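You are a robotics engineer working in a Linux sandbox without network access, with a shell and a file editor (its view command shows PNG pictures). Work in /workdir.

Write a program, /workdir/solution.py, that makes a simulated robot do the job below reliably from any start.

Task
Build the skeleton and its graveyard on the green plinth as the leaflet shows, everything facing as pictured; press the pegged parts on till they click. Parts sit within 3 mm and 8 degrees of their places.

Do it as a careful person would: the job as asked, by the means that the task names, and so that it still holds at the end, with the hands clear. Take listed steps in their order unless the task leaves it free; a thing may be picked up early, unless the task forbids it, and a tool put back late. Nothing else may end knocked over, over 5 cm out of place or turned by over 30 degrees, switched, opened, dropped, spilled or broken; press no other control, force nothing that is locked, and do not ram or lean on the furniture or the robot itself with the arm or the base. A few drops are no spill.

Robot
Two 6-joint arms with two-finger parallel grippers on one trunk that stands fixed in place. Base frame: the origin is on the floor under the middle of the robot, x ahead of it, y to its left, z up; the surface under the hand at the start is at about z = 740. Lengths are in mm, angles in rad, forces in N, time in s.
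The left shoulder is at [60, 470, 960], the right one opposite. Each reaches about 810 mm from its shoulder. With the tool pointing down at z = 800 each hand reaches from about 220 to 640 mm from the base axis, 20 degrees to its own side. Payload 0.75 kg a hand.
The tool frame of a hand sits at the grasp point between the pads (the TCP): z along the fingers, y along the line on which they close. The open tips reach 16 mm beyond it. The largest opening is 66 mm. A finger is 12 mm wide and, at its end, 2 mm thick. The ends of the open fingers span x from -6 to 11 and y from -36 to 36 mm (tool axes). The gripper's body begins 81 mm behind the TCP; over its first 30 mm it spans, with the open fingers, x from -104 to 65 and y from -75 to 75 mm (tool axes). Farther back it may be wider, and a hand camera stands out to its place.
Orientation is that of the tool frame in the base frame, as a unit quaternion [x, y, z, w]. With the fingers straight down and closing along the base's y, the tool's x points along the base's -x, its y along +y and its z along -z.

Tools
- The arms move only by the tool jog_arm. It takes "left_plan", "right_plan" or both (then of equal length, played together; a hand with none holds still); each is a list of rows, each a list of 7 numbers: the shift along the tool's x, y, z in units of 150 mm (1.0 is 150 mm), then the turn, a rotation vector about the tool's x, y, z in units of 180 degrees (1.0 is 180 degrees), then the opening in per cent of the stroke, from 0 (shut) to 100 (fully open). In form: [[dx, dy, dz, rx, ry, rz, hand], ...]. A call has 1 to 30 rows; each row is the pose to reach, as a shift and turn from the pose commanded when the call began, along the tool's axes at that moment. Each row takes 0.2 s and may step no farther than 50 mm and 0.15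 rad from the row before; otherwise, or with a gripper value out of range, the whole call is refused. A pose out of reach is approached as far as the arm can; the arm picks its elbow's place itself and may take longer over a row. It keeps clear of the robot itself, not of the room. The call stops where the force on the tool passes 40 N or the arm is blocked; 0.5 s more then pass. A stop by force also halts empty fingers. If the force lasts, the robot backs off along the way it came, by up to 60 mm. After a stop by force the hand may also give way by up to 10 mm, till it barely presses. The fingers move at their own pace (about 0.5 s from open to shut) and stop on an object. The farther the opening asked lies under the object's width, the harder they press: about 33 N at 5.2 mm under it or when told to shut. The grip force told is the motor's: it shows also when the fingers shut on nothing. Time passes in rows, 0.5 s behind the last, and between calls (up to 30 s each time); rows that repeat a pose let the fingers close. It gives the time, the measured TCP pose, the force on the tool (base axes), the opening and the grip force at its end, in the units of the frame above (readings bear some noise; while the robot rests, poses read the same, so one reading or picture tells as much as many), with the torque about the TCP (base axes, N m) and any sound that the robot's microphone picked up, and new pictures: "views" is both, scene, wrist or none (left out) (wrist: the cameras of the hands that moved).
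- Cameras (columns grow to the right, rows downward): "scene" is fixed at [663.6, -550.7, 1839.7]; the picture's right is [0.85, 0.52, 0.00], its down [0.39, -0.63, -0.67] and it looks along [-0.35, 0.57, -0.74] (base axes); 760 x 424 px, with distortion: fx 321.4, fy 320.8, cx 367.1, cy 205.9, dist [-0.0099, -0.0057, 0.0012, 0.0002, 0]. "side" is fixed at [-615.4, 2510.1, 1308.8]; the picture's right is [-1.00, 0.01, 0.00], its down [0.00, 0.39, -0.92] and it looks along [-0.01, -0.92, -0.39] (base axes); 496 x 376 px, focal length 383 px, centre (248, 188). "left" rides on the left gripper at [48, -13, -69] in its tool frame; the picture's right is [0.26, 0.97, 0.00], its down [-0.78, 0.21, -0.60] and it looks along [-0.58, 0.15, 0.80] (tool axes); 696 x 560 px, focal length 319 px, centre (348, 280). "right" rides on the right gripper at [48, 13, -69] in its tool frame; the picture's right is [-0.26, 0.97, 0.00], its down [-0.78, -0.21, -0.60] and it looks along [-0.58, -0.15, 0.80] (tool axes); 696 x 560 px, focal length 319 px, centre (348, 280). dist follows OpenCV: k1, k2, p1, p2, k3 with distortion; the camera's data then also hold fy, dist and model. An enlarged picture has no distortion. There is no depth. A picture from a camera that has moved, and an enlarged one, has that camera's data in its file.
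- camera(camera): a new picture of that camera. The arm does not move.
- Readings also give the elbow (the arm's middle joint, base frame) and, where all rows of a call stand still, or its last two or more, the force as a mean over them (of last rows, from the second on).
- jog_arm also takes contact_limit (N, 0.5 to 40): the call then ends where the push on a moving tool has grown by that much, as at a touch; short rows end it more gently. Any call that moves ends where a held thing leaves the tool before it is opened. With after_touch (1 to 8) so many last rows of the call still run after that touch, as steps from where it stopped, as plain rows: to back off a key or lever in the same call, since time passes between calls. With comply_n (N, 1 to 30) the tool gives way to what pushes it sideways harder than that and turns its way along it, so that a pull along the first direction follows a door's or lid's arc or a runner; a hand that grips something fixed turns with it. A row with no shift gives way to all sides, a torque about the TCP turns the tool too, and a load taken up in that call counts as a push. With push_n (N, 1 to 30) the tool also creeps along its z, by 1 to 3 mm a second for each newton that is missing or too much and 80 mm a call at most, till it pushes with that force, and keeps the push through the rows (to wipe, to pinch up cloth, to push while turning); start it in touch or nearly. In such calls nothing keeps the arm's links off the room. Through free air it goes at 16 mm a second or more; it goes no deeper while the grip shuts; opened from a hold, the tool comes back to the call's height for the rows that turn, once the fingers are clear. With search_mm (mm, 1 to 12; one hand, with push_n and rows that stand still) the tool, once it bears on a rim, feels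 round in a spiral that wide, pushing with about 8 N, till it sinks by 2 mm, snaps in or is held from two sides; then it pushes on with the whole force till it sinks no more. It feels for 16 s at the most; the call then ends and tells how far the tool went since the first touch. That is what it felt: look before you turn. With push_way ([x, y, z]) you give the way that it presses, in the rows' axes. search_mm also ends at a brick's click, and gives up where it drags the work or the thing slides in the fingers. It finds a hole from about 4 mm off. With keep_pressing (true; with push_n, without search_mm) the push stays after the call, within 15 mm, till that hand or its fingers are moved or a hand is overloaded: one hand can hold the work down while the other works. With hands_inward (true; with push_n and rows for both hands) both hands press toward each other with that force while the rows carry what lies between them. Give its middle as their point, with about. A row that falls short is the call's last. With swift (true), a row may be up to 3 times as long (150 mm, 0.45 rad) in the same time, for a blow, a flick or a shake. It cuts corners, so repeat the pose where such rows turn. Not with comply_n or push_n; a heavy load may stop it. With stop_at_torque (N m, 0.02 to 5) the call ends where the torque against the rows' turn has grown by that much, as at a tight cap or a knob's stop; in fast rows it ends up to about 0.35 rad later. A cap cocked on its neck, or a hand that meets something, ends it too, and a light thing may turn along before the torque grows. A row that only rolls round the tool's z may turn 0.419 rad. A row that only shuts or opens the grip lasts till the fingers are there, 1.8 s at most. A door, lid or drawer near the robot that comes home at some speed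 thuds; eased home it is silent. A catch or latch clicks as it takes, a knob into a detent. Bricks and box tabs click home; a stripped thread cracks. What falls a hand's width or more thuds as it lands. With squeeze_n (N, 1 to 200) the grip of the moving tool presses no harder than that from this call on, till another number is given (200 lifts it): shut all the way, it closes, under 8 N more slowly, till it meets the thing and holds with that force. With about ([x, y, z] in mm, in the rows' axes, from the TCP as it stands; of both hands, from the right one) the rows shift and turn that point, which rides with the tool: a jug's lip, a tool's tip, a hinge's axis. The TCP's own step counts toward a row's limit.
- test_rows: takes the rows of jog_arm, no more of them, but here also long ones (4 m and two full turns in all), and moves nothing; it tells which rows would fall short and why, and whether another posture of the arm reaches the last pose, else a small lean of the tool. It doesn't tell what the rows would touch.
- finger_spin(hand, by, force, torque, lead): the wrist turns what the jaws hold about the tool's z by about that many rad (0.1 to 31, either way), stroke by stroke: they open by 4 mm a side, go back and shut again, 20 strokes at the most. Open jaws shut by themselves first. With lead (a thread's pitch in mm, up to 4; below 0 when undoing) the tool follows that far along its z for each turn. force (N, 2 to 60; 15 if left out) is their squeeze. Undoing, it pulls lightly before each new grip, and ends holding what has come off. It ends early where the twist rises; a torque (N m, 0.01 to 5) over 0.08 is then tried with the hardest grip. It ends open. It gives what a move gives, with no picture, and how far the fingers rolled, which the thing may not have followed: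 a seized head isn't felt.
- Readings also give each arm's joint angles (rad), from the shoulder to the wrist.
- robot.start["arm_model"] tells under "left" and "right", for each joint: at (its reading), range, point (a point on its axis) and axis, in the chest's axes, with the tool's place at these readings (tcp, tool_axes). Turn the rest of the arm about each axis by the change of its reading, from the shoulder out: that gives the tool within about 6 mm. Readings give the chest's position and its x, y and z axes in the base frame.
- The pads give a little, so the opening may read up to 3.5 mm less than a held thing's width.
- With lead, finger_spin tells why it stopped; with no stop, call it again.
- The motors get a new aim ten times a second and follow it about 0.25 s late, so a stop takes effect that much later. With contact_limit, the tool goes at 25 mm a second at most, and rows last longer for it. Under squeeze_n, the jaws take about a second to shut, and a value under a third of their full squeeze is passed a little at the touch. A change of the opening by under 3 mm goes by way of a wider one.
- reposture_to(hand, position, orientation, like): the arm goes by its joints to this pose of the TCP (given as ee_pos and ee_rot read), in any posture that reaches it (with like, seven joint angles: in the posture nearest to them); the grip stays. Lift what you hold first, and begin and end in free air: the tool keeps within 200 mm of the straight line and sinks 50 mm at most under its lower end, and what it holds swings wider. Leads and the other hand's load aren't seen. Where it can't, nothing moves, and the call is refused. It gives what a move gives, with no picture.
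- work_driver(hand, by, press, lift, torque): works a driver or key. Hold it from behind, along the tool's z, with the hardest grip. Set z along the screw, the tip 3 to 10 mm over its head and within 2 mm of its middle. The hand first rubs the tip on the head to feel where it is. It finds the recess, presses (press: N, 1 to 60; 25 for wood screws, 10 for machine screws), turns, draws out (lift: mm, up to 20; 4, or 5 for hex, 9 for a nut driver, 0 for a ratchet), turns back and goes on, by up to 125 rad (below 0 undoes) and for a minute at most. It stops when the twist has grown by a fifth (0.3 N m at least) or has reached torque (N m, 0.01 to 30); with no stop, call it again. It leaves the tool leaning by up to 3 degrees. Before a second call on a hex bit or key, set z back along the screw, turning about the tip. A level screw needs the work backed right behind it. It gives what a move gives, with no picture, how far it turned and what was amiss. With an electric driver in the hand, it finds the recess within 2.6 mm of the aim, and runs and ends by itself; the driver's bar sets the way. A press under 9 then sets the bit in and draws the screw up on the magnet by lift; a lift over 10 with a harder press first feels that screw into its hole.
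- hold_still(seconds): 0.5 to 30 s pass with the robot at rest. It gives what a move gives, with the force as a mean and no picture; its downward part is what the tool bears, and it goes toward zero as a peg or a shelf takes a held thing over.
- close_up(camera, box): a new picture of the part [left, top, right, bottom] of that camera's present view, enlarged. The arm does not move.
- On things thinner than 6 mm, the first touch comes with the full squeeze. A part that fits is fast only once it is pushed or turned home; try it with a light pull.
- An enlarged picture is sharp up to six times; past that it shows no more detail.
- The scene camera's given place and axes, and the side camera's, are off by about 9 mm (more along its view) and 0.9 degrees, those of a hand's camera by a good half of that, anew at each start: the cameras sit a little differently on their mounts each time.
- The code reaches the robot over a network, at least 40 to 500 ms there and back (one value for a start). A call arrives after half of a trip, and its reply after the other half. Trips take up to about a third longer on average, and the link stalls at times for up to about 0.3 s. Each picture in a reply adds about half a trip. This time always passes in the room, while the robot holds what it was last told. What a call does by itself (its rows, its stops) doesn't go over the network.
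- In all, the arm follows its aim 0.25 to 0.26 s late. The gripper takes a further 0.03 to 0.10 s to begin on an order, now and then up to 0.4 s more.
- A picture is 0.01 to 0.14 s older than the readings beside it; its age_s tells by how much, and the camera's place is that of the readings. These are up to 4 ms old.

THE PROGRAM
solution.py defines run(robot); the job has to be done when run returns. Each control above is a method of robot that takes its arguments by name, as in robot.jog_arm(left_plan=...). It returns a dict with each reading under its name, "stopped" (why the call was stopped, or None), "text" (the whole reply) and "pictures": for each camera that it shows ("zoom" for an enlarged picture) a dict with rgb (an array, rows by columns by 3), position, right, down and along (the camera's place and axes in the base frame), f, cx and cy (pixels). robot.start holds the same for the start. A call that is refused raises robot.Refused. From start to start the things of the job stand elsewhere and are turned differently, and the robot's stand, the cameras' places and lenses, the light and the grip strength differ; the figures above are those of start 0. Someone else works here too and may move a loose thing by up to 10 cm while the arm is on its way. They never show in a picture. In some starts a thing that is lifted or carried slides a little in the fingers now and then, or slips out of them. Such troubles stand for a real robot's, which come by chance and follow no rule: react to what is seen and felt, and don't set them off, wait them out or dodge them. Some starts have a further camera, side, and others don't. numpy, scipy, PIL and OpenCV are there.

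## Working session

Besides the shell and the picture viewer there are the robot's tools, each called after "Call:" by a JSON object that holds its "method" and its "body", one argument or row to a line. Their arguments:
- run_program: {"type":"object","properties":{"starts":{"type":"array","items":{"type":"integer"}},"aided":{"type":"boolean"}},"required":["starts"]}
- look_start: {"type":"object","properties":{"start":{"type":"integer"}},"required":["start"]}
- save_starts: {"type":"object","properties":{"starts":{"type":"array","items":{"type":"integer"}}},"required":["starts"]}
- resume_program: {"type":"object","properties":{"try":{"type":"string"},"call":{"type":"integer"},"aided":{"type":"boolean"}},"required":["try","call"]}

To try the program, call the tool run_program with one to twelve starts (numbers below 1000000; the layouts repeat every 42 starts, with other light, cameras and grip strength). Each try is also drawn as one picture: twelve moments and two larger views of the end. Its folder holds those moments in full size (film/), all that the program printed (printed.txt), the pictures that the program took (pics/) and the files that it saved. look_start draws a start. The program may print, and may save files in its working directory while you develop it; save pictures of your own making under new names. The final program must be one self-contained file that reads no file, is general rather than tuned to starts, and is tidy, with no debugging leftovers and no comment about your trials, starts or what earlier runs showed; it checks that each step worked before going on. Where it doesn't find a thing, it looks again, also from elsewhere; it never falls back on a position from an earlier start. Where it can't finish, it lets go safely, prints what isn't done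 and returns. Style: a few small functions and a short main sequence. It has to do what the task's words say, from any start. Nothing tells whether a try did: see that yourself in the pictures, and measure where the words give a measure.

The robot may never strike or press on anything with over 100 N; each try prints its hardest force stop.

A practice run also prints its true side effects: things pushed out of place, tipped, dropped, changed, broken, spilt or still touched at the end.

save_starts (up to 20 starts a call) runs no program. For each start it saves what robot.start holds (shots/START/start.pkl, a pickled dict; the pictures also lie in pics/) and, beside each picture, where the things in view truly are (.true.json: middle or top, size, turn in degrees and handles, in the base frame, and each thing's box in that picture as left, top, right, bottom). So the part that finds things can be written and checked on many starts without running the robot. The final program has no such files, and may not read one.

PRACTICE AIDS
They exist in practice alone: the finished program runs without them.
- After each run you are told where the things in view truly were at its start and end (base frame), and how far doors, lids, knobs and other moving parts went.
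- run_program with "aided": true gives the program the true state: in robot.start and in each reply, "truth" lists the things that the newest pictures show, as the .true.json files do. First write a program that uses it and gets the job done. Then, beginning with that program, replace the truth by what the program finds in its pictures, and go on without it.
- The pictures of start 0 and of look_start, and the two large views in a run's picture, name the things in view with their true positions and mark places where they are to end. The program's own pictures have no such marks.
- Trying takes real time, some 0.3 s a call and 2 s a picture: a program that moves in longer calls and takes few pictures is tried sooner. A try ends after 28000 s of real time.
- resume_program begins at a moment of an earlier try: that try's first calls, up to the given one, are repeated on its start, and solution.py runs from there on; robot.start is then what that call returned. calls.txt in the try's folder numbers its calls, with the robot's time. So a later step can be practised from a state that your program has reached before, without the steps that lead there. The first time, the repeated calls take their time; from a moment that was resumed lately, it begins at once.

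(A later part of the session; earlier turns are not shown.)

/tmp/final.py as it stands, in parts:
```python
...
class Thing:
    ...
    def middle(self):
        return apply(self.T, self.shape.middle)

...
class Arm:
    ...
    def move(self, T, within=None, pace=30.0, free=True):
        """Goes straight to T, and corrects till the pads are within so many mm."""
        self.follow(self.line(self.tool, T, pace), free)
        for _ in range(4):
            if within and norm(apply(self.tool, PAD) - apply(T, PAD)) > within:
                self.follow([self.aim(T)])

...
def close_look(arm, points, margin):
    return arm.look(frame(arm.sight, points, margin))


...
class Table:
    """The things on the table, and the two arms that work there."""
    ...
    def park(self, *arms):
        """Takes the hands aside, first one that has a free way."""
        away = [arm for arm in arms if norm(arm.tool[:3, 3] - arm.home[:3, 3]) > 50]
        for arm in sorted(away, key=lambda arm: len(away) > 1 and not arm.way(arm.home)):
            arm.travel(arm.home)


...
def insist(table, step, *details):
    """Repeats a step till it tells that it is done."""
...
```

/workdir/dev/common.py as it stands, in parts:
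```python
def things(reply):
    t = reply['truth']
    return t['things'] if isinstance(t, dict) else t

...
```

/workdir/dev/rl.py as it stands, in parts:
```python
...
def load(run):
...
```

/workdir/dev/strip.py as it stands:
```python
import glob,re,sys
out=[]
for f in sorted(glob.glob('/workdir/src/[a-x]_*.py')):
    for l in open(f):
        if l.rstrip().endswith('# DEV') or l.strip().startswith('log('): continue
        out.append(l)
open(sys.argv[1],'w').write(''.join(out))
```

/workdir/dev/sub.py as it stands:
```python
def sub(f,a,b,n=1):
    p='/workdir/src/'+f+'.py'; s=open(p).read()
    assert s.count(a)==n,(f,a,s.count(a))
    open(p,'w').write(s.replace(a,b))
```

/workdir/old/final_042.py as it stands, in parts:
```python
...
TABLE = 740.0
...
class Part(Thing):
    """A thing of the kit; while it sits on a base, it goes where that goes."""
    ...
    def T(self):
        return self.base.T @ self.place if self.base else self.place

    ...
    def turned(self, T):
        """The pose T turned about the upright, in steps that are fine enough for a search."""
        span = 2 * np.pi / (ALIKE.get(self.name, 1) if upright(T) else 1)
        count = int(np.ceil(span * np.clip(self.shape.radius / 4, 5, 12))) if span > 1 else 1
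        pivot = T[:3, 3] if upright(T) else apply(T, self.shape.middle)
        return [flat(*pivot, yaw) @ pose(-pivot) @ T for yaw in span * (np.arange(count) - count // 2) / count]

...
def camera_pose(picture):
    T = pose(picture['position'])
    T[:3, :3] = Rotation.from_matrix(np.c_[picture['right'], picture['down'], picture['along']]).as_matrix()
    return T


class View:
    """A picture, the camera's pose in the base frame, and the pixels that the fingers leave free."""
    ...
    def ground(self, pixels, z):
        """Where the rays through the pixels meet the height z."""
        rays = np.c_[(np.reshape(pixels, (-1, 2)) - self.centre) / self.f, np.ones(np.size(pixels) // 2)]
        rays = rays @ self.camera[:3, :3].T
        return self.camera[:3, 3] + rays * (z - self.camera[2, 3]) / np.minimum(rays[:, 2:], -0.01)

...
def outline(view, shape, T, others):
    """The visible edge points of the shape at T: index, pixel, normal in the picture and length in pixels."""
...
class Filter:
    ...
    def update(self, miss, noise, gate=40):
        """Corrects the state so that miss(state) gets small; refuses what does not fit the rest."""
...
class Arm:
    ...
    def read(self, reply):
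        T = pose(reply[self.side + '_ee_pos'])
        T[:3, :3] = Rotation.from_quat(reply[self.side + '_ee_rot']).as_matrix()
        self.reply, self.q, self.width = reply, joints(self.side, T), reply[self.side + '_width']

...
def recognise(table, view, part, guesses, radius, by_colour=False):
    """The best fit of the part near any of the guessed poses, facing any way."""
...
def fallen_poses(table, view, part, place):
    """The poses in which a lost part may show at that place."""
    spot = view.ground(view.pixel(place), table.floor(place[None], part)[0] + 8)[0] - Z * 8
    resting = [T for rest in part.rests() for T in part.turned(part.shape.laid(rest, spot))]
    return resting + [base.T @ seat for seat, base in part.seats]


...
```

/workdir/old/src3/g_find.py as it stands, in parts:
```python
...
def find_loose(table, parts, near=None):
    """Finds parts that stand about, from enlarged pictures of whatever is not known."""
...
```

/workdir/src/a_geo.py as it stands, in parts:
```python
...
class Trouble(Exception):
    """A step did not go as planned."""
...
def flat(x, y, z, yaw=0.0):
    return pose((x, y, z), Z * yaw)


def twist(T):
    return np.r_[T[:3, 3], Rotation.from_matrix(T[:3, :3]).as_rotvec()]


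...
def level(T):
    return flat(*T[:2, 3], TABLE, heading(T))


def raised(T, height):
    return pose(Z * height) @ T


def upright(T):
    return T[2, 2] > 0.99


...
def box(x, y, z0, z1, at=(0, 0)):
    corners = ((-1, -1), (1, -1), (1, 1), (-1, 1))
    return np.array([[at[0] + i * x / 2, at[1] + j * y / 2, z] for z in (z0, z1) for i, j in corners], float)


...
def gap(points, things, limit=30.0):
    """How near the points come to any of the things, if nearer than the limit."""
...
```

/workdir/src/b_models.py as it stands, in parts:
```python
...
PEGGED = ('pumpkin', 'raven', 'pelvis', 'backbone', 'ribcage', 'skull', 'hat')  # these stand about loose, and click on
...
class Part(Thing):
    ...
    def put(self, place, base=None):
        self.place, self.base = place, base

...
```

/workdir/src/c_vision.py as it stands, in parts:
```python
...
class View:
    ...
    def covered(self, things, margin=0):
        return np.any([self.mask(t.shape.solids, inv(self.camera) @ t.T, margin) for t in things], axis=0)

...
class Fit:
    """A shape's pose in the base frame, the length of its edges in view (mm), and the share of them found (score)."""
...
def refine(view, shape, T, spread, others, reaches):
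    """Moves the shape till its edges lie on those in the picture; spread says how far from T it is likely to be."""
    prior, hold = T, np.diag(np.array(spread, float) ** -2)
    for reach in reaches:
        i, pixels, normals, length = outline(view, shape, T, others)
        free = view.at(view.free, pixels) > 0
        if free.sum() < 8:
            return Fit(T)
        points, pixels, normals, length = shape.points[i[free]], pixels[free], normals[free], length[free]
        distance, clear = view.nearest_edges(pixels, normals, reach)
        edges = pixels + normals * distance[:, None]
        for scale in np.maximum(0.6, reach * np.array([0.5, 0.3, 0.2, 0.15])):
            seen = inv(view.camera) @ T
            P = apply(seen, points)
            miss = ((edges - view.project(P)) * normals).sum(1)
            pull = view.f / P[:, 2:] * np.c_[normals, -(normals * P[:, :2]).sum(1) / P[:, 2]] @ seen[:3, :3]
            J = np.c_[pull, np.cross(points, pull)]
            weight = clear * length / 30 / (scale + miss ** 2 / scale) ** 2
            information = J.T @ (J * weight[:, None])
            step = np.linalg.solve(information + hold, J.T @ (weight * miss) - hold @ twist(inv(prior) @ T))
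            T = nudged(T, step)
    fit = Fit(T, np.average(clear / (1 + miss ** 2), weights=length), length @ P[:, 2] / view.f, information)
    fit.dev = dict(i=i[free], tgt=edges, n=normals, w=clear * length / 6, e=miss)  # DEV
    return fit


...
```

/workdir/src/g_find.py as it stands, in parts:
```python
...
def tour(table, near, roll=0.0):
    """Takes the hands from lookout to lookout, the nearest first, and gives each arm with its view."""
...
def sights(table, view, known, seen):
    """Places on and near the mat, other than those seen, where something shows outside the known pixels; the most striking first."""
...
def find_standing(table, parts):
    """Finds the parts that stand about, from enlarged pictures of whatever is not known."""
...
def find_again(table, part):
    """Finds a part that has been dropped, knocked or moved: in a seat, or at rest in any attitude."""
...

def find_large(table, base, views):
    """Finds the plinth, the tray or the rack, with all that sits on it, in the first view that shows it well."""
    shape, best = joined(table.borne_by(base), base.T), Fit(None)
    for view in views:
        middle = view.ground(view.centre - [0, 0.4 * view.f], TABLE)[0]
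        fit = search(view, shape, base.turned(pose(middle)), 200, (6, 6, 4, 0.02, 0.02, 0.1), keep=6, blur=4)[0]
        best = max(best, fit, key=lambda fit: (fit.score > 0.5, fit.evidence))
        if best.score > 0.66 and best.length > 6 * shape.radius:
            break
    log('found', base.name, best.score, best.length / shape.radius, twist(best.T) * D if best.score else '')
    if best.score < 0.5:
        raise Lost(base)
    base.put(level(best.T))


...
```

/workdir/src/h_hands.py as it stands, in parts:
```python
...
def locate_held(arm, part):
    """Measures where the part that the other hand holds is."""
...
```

View /tmp/m.png

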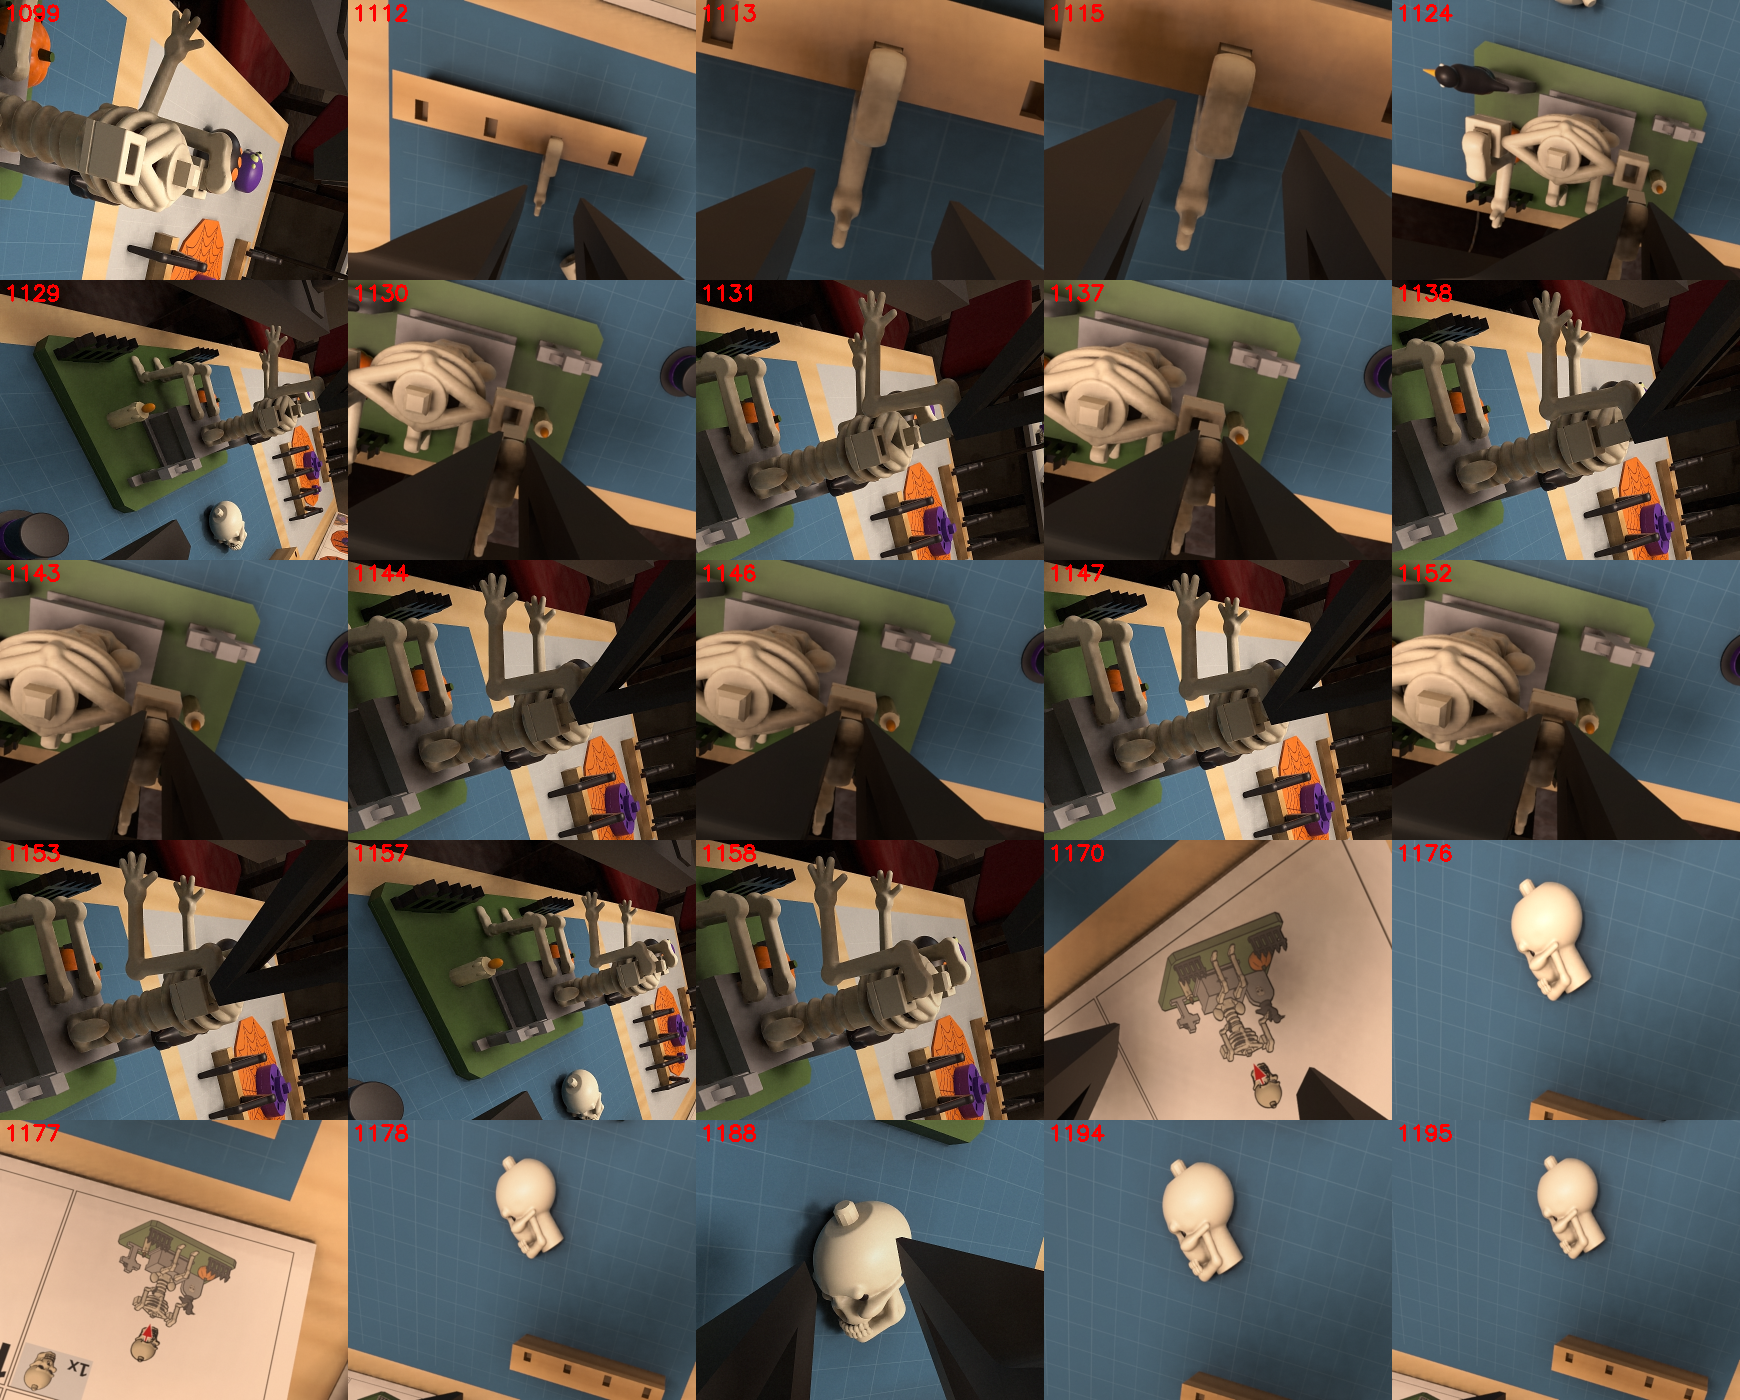

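```bash
cd /workdir; cat runs/042_start189/pics/1188_zoom.json | head -c 700; echo; cat > dev/t71.py <<'E'
import sys,json,cv2,numpy as np,time
g={}; exec(compile(open('/workdir/old/final_042.py').read(),'final','exec'),g); globals().update(g)
d='/workdir/runs/042_start189/pics/'
def pic(n):
    j=json.load(open(d+n+'.json')); j['rgb']=cv2.imread(d+n+'.png')[:,:,::-1].copy(); return j
class Tb:
    def others(s,*p): return []
    def floor(s,pts,p): return np.full(len(pts),TABLE)
ims=[]
for n in sys.argv[1:]:
    p=pic(n); v=View(p,camera_pose(p)); 
    dark=cv2.morphologyEx(np.uint8((v.rgb.max(2)<62)&(v.rgb[:,:,2]<=v.rgb[:,:,0]+6)),cv2.MORPH_OPEN,np.ones((15,15)))
    v.free[cv2.dilate(dark,np.ones((9,9)))>0]=0
    m=(v.rgb[:,:,0]>130)&(v.rgb[:,:,2]>90); lab=cv2.connectedComponents(np.uint8(m))[1]; k=np.bincount(lab.ravel())[1:].argmax()+1
    uv=np.argwhere(lab==k).mean(0)[::-1]
    part=Part('skull'); place=v.ground(uv,TABLE+20)[0]
    f=recognise(Tb(),v,part,fallen_poses(Tb(),v,part,place),30)
    f2=recognise(Tb(),v,part,part.turned(f.T),25)
    print(n,round(f.score,2),round(f2.score,2),round(f2.length/part.shape.radius,1),(-f2.T[2,:3]).round(2))
    im=v.rgb[:,:,::-1].copy()
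    for u,w in outline(v,part.shape,f2.T,[])[1]: cv2.circle(im,(round(u),round(w)),1,(0,0,255),-1)
    ims.append(im)
while len(ims)%3: ims.append(np.zeros_like(ims[0]))
cv2.imwrite('/tmp/m.png',np.vstack([np.hstack(ims[i:i+3]) for i in range(0,len(ims),3)]))
E
python dev/t71.py 1176_zoom 1188_zoom 1204_zoom 1221_zoom 1238_zoom 1254_zoom
```

```text
{"position": [408.4, -66.8, 900.6], "right": [-0.1046, 0.8646, 0.4916], "down": [0.9612, -0.0389, 0.273], "along": [0.2553, 0.501, -0.8269], "f": 723.5, "cx": 299.3, "cy": 397.9, "age_s": 0.027}
1176_zoom 0.59 0.59 6.7 [-0.99  0.06 -0.13]
1188_zoom 0.52 0.48 5.5 [-0.98  0.13 -0.16]
1204_zoom 0.56 0.56 5.3 [-0.99 -0.01 -0.1 ]
1221_zoom 0.46 0.47 5.0 [-0.98  0.12 -0.17]
1238_zoom 0.51 0.52 5.0 [-1.    0.02 -0.1 ]
1254_zoom 0.5 0.52 6.1 [-0.99  0.02 -0.16]
```

View /tmp/m.png

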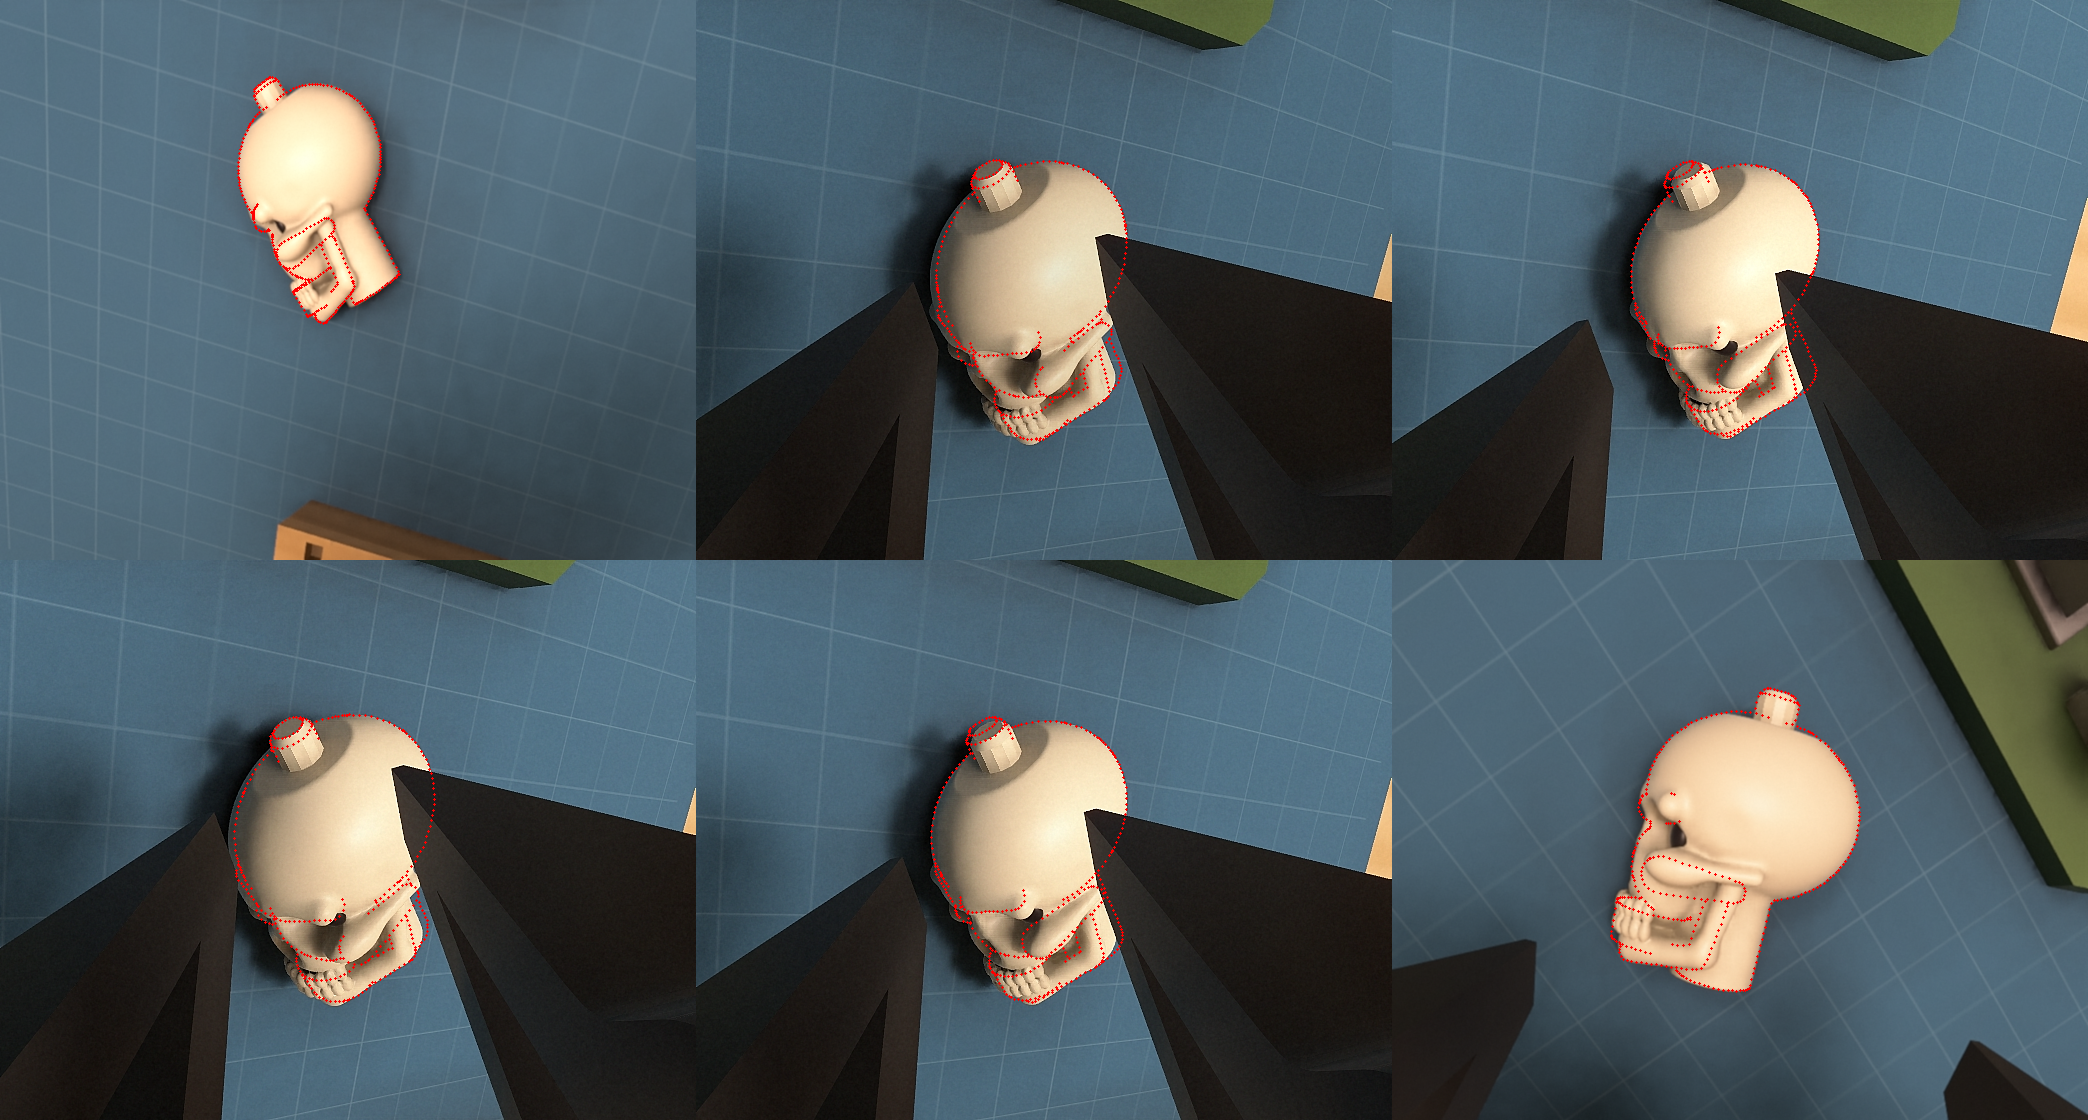

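```bash
cd /workdir; sed -n 141,200p src/g_find.py; sed -n 216,240p src/g_find.py; grep -n "def locate" -A14 src/h_hands.py | head -20; grep -n "def take" -A36 src/h_hands.py
```

```text
def find_standing(table, parts):
    """Finds the parts that stand about, from enlarged pictures of whatever is not known."""
    best = {part: Fit(None) for part in parts}
    for roll, enough in ((0, 0.58), (0.8, 0.5), (-0.8, 0.45)):
        seen = []
        for arm, view in tour(table, None, roll):
            for place in sights(table, view, view.covered(table.things, 4), seen):
                if gap(place[None], [part for part in parts if part not in best]) > 15:
                    zoom, T = close_look(arm, place + box(120, 120, 0, 0), 0), flat(*place[:2], TABLE)
                    fits = {part: recognise(table, zoom, part, part.turned(T), 32, by_colour=True) for part in best}
                    part = max(fits, key=lambda part: fits[part].evidence)
                    log('  sight', place[:2], *[f'{p.name[:3]} {f.score:.2f}/{f.evidence:.0f}' for p, f in fits.items() if f.length])
                    if fits[part].length > 2.5 * part.shape.radius:
                        best[part] = max(best[part], fits[part], key=lambda fit: fit.evidence)
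                for part in [part for part in best if best[part].score > enough]:
                    part.put(level(best.pop(part).T))
                    table.things.append(part)
                    log('found', part.name, twist(part.T) * D)
                if not best:
                    return
    raise Missing(*best)


def fallen_poses(table, view, part, place):
    """The poses in which a lost part may show at that place."""
    spot = view.ground(view.pixel(place), table.floor(place[None], part)[0] + 8)[0] - Z * 8
    resting = [T for rest in part.rests() for T in part.turned(part.shape.laid(rest, spot))]
    return resting + [base.T @ seat for seat, base in part.seats]


def find_again(table, part):
    """Finds a part that has been dropped, knocked or moved: in a seat, or at rest in any attitude."""
    table.things, near, best, seen_in = table.others(part), part.middle, Fit(None), None
    large = [thing for thing in table.things if thing.name in TOPS]
    haunts = [part] + [Thing(part.shape, base.T @ seat) for seat, base in part.seats]
    for roll in (0, 0.8, -0.8):
        for arm, view in tour(table, near[:2], roll):
            known = unchanged(table, view) | traced(view, large, 5) | view.covered(table.others(*large), 4)
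            for place in islice(sights(table, view, known & ~view.covered(haunts, 8), []), 7):
                zoom = close_look(arm, place + box(140, 140, 0, 0), 0)
                zoom.free[traced(zoom, table.things, round(4 * zoom.f / view.f))] = 0
                fit = recognise(table, zoom, part, fallen_poses(table, zoom, part, place), 36, by_colour=True)
                log('  sight', place[:2], fit.score, fit.length / part.shape.radius, fit.evidence, -fit.T[2, :3])
                arm.robot.note('fit', name=part.name, T=fit.T)  # DEV
                if fit.length > 3 * part.shape.radius and fit.evidence > best.evidence:
                    best, seen_in = fit, zoom
                if best.score > 0.7:
                    break
            if best.score > 0.58:
                break
        if best.score < 0.55 and 'plinth' in [thing.name for thing in part.stack]:
            return table.things.append(part)
        if best.score > 0.46:
            seats = [(seat, base) for seat, base in part.seats if any(apart(T, best.T, 40) < 9 for T in part.alike(base.T @ seat))]
            part.put(*seats[-1] if seats else [rested(table, seen_in, part, best.T)])
            log('found again', part.name, part.base, part.middle, -part.T[2, :3])
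            return table.things.append(part)
    raise Missing(part)


def survey(table):
    """Learns the arms' errors and where all the parts are."""
    table.calibration.forget()
    shots = [(arm, view.picture) for arm, view in tour(table, None)]
    for arm in table.arms:
        measure_mount(arm, [picture for eye, picture in shots if eye is arm])
    around = max((green_patch(arm.view(picture)) for arm, picture in shots), key=FIRST)[1]
    if not around:
        raise Trouble('not found: plinth')
    for arm in table.arms[::-1]:
        table.park(arm.other)
        calibrate(arm, around)
    table.views = [arm.view(picture) for arm, picture in shots]
    table.lay_out(blue_mat(table.views))
    table.things = [Part('plinth', table.calibration.plinth())]
    arm.robot.note('cal', x=arm.calibration.x, P=arm.calibration.P)  # DEV
    for name, members in PACKED.items():
        holder = Part(name, np.eye(4))
        table.things += [holder] + [Part(member, place, holder) for member, place in members]
        find_large(table, holder, chain(table.views, (view for _, view in tour(table, None, 0.8))))
    find_standing(table, [Part(name) for name in PEGGED])
    return True
5:def locate(table, arm, thing):
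6-    """Measures where a thing that rests on the table is, with all that it bears."""
7-    borne = table.borne_by(thing)
8-    view = close_look(arm, np.concatenate([part.corners for part in borne]), 60)
9-    if thing.name in TOPS:
10-        fit = track(view, joined(borne, thing.T), thing.T, 25, STANDING, table.others(*borne))
11-    else:
12-        fit = recognise(table, view, thing, thing.turned(thing.T), 25)
13-    log('  locate', thing.name, fit.score, fit.length / thing.shape.radius, twist(inv(thing.T) @ fit.T) * D)
14-    arm.robot.note('fit', name=thing.name, T=fit.T)  # DEV
15-    if fit.score < 0.45 or fit.length < 2 * thing.shape.radius:
16-        raise Lost(thing)
17-    thing.put(rested(table, view, thing, fit.T))
18-
19-
20:def locate_held(arm, part):
21-    """Measures where the part that the other hand holds is."""
22-    giver, view = arm.other, close_look(arm, part.corners, 40)
23-    swung = [giver.tool @ pose(PAD, Y * angle) @ pose(-PAD) @ part.place for angle in rad(np.arange(-24, 25, 8))]
24-    fit = search(view, part.shape, swung, 15, TUMBLED, [hand(giver.tool, giver.width + 3)], view.across, keep=10)[0]
51:def take(table, part, arm, grasp, goal=None):
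52-    """Grips the part and lifts it a little, or takes it over from the other hand; the goal is a seat that the grasp suits."""
53-    arm.opening, arm.grasp, arm.goal, planned = grasp.opening, grasp, goal, part.T @ grasp.T
54-    offered = part.base is arm.other
55-    arm.travel(planned @ pose(-Z * ((110 if part.name == 'plinth' else 65) + 15 * (table.setbacks % 3))))
56-    if offered:
57-        locate_held(arm, part)
58-    else:
59-        locate(table, arm, part.stack[-1])
60-    moved = twist(inv(planned) @ part.T @ grasp.T)
61-    if norm(moved[:3]) > 18 or norm(moved[3:]) > rad(12):
62-        raise Trouble(f'the {part.name} stands otherwise than was thought')
63-    T = sighted(table, arm, part, part.T)
64-    arm.move(T @ grasp.T @ pose(-Z * 24), 2)
65-    T = sighted(table, arm, part, T)
66-    low = not (offered or upright(T))
67-    table.shunned.append(planned)
68-    arm.move(raised(T, -1.5 * low) @ grasp.T, 1, pace=10, free=not low)
69-    H = pinched(inv(arm.tool) @ T, grasp)
70-    arm.grip(0)
71-    log('  width', arm.width, grasp.width, twist(H @ grasp.T)[:3])
72-    if abs(arm.width - grasp.width + 1.5) > 3.5:
73-        raise Lost(part)
74-    table.shunned.pop()
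75-    arm.held, arm.origin = part, T
76-    part.put(H, arm)
77-    if offered:
78-        let_go(arm.other)
79-    else:
80-        arm.move(raised(arm.tool, 8 if part.name == 'plinth' else 18), pace=4, free=False)
81-
82-
83-def let_go(arm):
84-    arm.held = None
85-    arm.grip(min(OPEN, arm.grasp.width + 8))
86-    arm.move(arm.tool @ pose(-Z * 45), pace=10, free=False)
87-
```

```bash
cd /workdir/dev; cat > _e.py <<'E'
from sub import sub
s=open('/workdir/src/g_find.py').read()
a=s.index('def find_standing'); b=s.index('def fallen_poses')
sub('g_find', s[a:b], '''def find_standing(table, best, roll, enough):
    """Betters the best fits of the parts not yet found, from enlarged pictures of whatever is not known; takes those good enough."""
    seen = []
    for arm, view in tour(table, None, roll) if best else []:
        for place in sights(table, view, view.covered(table.things, 4), seen):
            if gap(place[None], [thing for thing in table.things if thing.name in PEGGED]) > 15:
                zoom, T = close_look(arm, place + box(120, 120, 0, 0), 0), flat(*place[:2], TABLE)
                fits = {part: recognise(table, zoom, part, part.turned(T), 32, by_colour=True) for part in best}
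                part = max(fits, key=lambda part: fits[part].evidence)
                log('  sight', place[:2], *[f'{p.name[:3]} {f.score:.2f}/{f.evidence:.0f}' for p, f in fits.items() if f.length])
                if fits[part].length > 2.5 * part.shape.radius:
                    best[part] = max(best[part], fits[part], key=lambda fit: fit.evidence)
            for part in [part for part in best if best[part].score > enough]:
                part.put(level(best.pop(part).T))
                table.things.append(part)
                log('found', part.name, twist(part.T) * D)
            if not best:
                return


''')
sub('g_find','def find_again(table, part):','def find_again(table, part, rolls=(0, 0.8, -0.8)):')
sub('g_find','    for roll in (0, 0.8, -0.8):\n','    for roll in rolls:\n')
sub('g_find','def find_large(','''def find_loose(table):
    """Finds the pegged parts: they stand about, unless one has been knocked over since the start."""
    best = {Part(name, np.eye(4)): Fit(None) for name in PEGGED}
    find_standing(table, best, 0, 0.58)
    find_standing(table, best, 0.8, 0.5)
    for part in list(best):
        with suppress(Missing):
            find_again(table, part, rolls=[0])
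            del best[part]
    find_standing(table, best, -0.8, 0.45)
    for part in best:
        find_again(table, part)


def find_large(''')
sub('g_find','    find_standing(table, [Part(name) for name in PEGGED])\n','    find_loose(table)\n')
sub('h_hands','    if fit.score < 0.45 or fit.length < 2 * thing.shape.radius:','    if fit.score < (0.45 if upright(thing.T) else 0.39) or fit.length < 2 * thing.shape.radius:')
sub('h_hands','''    table.shunned.append(planned)
    arm.move(raised(T, -1.5''','''    arm.move(raised(T, -1.5''')
sub('h_hands','''    if offered:
        locate_held(arm, part)
''','''    table.shunned.append(planned)  # till it has worked
    if offered:
        locate_held(arm, part)
''')
sub('h_hands','''        raise Trouble(f'the {part.name} stands otherwise''','''        table.shunned.pop()
        raise Trouble(f'the {part.name} stands otherwise''')
sub('c_vision','''    fit = Fit(T, np.average(clear / (1 + miss ** 2), weights=length), length @ P[:, 2] / view.f, information)
''','''    fit = Fit(T, np.average(clear / (1 + miss ** 2), weights=length), length @ P[:, 2] / view.f, information)
''')
E
python _e.py; grep -n "fit = Fit(T, np.average" -A4 ../src/c_vision.py
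```

```text
137:    fit = Fit(T, np.average(clear / (1 + miss ** 2), weights=length), length @ P[:, 2] / view.f, information)
138-    fit.dev = dict(i=i[free], tgt=edges, n=normals, w=clear * length / 6, e=miss)  # DEV
139-    return fit
140-
141-
```

```bash
cd /workdir/dev; cat > _e.py <<'E'
from sub import sub
sub('c_vision','''    fit = Fit(T, np.average(clear / (1 + miss ** 2), weights=length), length @ P[:, 2] / view.f, information)
    fit.dev = dict(i=i[free], tgt=edges, n=normals, w=clear * length / 6, e=miss)  # DEV
    return fit
''','''    return Fit(T, np.average(clear / (1 + miss ** 2), weights=length), length @ P[:, 2] / view.f, information)
''')
E
python _e.py; python strip.py /tmp/final.py; python lint2.py /tmp/final.py; diff ../old/final_042.py /tmp/final.py; awk '{ if (length($0)>m) m=length($0) } END {print m}' /tmp/final.py ../old/final_042.py; (time python t70.py 041_169 /tmp/final.py 230) 2>&1 | grep -v "^follow" | tail -8 | cut -c1-600
cp /tmp/final.py ../solution.py; cat >> ../solution.py <<'E'


def run(robot):
    table = Table(robot)
    insist(table, survey)
    for thing in table.things:
        print(thing, thing.middle.round(), (-thing.T[2, :3]).round(2))
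    table.park(*table.arms)
E
```

```text
attrs never read set()
globals unused set()
funcs unused {'run'}
undefined set()
imports unused set()
lines 1983 longest 134 over 135: []
longest functions [(22, 'hand_over'), (22, 'refine'), (25, 'find_again'), (25, 'watching_pose'), (26, 'insert'), (29, '__init__'), (30, 'take'), (53, 'measure')] 210
516,517c516
<     fit = Fit(T, np.average(clear / (1 + miss ** 2), weights=length), length @ P[:, 2] / view.f, information)
<     return fit
---
>     return Fit(T, np.average(clear / (1 + miss ** 2), weights=length), length @ P[:, 2] / view.f, information)
1355,1373c1354,1369
< def find_standing(table, parts):
<     """Finds the parts that stand about, from enlarged pictures of whatever is not known."""
<     best = {part: Fit(None) for part in parts}
<     for roll, enough in ((0, 0.58), (0.8, 0.5), (-0.8, 0.45)):
<         seen = []
<         for arm, view in tour(table, None, roll):
<             for place in sights(table, view, view.covered(table.things, 4), seen):
<                 if gap(place[None], [part for part in parts if part not in best]) > 15:
<                     zoom, T = close_look(arm, place + box(120, 120, 0, 0), 0), flat(*place[:2], TABLE)
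<                     fits = {part: recognise(table, zoom, part, part.turned(T), 32, by_colour=True) for part in best}
<                     part = max(fits, key=lambda part: fits[part].evidence)
<                     if fits[part].length > 2.5 * part.shape.radius:
<                         best[part] = max(best[part], fits[part], key=lambda fit: fit.evidence)
<                 for part in [part for part in best if best[part].score > enough]:
<                     part.put(level(best.pop(part).T))
<                     table.things.append(part)
<                 if not best:
<                     return
<     raise Missing(*best)
---
> def find_standing(table, best, roll, enough):
>     """Betters the best fits of the parts not yet found, from enlarged pictures of whatever is not known; takes those good enough."""
>     seen = []
>     for arm, view in tour(table, None, roll) if best else []:
>         for place in sights(table, view, view.covered(table.things, 4), seen):
>             if gap(place[None], [thing for thing in table.things if thing.name in PEGGED]) > 15:
>                 zoom, T = close_look(arm, place + box(120, 120, 0, 0), 0), flat(*place[:2], TABLE)
>                 fits = {part: recognise(table, zoom, part, part.turned(T), 32, by_colour=True) for part in best}
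>                 part = max(fits, key=lambda part: fits[part].evidence)
>                 if fits[part].length > 2.5 * part.shape.radius:
>                     best[part] = max(best[part], fits[part], key=lambda fit: fit.evidence)
>             for part in [part for part in best if best[part].score > enough]:
>                 part.put(level(best.pop(part).T))
>                 table.things.append(part)
>             if not best:
>                 return
1383c1379
< def find_again(table, part):
---
> def find_again(table, part, rolls=(0, 0.8, -0.8)):
1388c1384
<     for roll in (0, 0.8, -0.8):
---
>     for roll in rolls:
1409a1406,1419
> def find_loose(table):
>     """Finds the pegged parts: they stand about, unless one has been knocked over since the start."""
>     best = {Part(name, np.eye(4)): Fit(None) for name in PEGGED}
>     find_standing(table, best, 0, 0.58)
>     find_standing(table, best, 0.8, 0.5)
>     for part in list(best):
>         with suppress(Missing):
>             find_again(table, part, rolls=[0])
>             del best[part]
>     find_standing(table, best, -0.8, 0.45)
>     for part in best:
>         find_again(table, part)
> 
> 
1443c1453
<     find_standing(table, [Part(name) for name in PEGGED])
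---
>     find_loose(table)
1457c1467
<     if fit.score < 0.45 or fit.length < 2 * thing.shape.radius:
---
>     if fit.score < (0.45 if upright(thing.T) else 0.39) or fit.length < 2 * thing.shape.radius:
1493a1504
>     table.shunned.append(planned)  # till it has worked
1499a1511
>         table.shunned.pop()
1505d1516
<     table.shunned.append(planned)
134
The fence is pressed home.
The fence is pressed home.
14 [(plinth, array([309.,   1.])), (tray, array([ 435., -199.])), (gravestone, array([ 483., -162.])), (cross, array([350., -67.])), (candle, array([ 385., -199.])), (fence, array([257.,  67.])), (fence, array([256., -65.])), (rack, array([494., 210.])), (arm, array([488., 153.])), (arm, array([489., 191.])), (leg, array([490., 229.])), (leg, array([490., 266.])), (ribcage, array([350., 308.])), (backbone, array([532., 309.])), (raven, array([339., 147.])), (skull, array([310., 221.])), (pumpkin, array([ 278., -161.])), (pelvis, array([496.,  22.])), (hat, array([500., -50.]))]

real	2m11.109s
user	2m44.669s
sys	0m0.799s
```

Call:
{"method": "run_program", "body": {
  "starts": [189]
}}

```text
start 189: the program ran to its end; ended at 276 s after 130 calls; force stops 0; side effects: none; picture: runs/043_start189/film.png
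truly, at the start (base frame, mm): graveyard plinth middle [472.0, -108.0, 771.0], turned -88.0 degrees; gravestone middle [536.0, -260.0, 776.0], turned -90.0 degrees; grave cross middle [536.0, -336.0, 779.0], turned -90.0 degrees; picket fence middle [481.0, -260.0, 766.0], turned -90.0 degrees; toy candle middle [438.0, -298.0, 770.0], turned -90.0 degrees; leg bone middle [514.0, 169.0, 767.0], turned 180.0 degrees; arm bone middle [515.0, 93.0, 768.0], turned 180.0 degrees; leg bone middle [514.0, 131.0, 767.0], turned 180.0 degrees; arm bone middle [515.0, 55.0, 768.0], turned 180.0 degrees; grinning pumpkin middle [281.0, -269.0, 755.0], turned -67.0 degrees; raven middle [308.0, -119.0, 757.0], turned 164.0 degrees; pelvis middle [307.0, 136.0, 753.0], turned 43.0 degrees; backbone middle [591.0, -2.0, 758.0], turned -144.0 degrees; ribcage middle [280.0, 229.0, 765.0], turned 63.0 degrees; grinning skull middle [322.0, 28.0, 773.0], turned 87.0 degrees; top hat middle [351.0, -169.0, 753.0], turned 93.0 degrees
truly, at the end (base frame, mm): graveyard plinth middle [472.0, -108.0, 771.0], turned -88.0 degrees; gravestone middle [536.0, -260.0, 776.0], turned -90.0 degrees; grave cross middle [536.0, -336.0, 779.0], turned -90.0 degrees; picket fence middle [481.0, -260.0, 766.0], turned -90.0 degrees; picket fence middle [481.0, -336.0, 766.0], turned -90.0 degrees; toy candle middle [438.0, -298.0, 770.0], turned -90.0 degrees; leg bone middle [514.0, 169.0, 767.0], turned 180.0 degrees; arm bone middle [515.0, 93.0, 768.0], turned 180.0 degrees; leg bone middle [514.0, 131.0, 767.0], turned 180.0 degrees; arm bone middle [515.0, 55.0, 768.0], turned 180.0 degrees; grinning pumpkin middle [281.0, -269.0, 755.0], turned -67.0 degrees; raven middle [308.0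, -119.0, 757.0], turned 164.0 degrees; pelvis middle [307.0, 136.0, 753.0], turned 43.0 degrees; backbone middle [591.0, -2.0, 758.0], turned -144.0 degrees; ribcage middle [280.0, 229.0, 765.0], turned 63.0 degrees; grinning skull middle [322.0, 28.0, 773.0], turned 87.0 degrees
plinth [ 477. -110.  771.] [-0. -0. -1.]
tray [ 493. -300.  746.] [-0. -0. -1.]
gravestone [ 542. -263.  776.] [-0. -0. -1.]
cross [ 541. -339.  779.] [-0. -0. -1.]
candle [ 443. -300.  770.] [-0. -0. -1.]
fence [ 487. -262.  766.] [-0. -0. -1.]
fence [ 486. -338.  766.] [-0. -0. -1.]
rack [549. 111. 760.] [-0. -0. -1.]
arm [519.  54. 768.] [ 0.07 -0.   -1.  ]
arm [519.  92. 768.] [ 0.07 -0.   -1.  ]
leg [518. 130. 767.] [-0. -0. -1.]
leg [518. 167. 767.] [-0. -0. -1.]
ribcage [283. 228. 766.] [-0. -0. -1.]
pelvis [309. 136. 754.] [-0. -0. -1.]
raven [ 315. -119.  757.] [-0. -0. -1.]
hat [ 352. -165.  753.] [-0. -0. -1.]
skull [325.  30. 772.] [-0. -0. -1.]
backbone [595.  -3. 758.] [-0. -0. -1.]
pumpkin [ 286. -270.  754.] [-0. -0. -1.]
```

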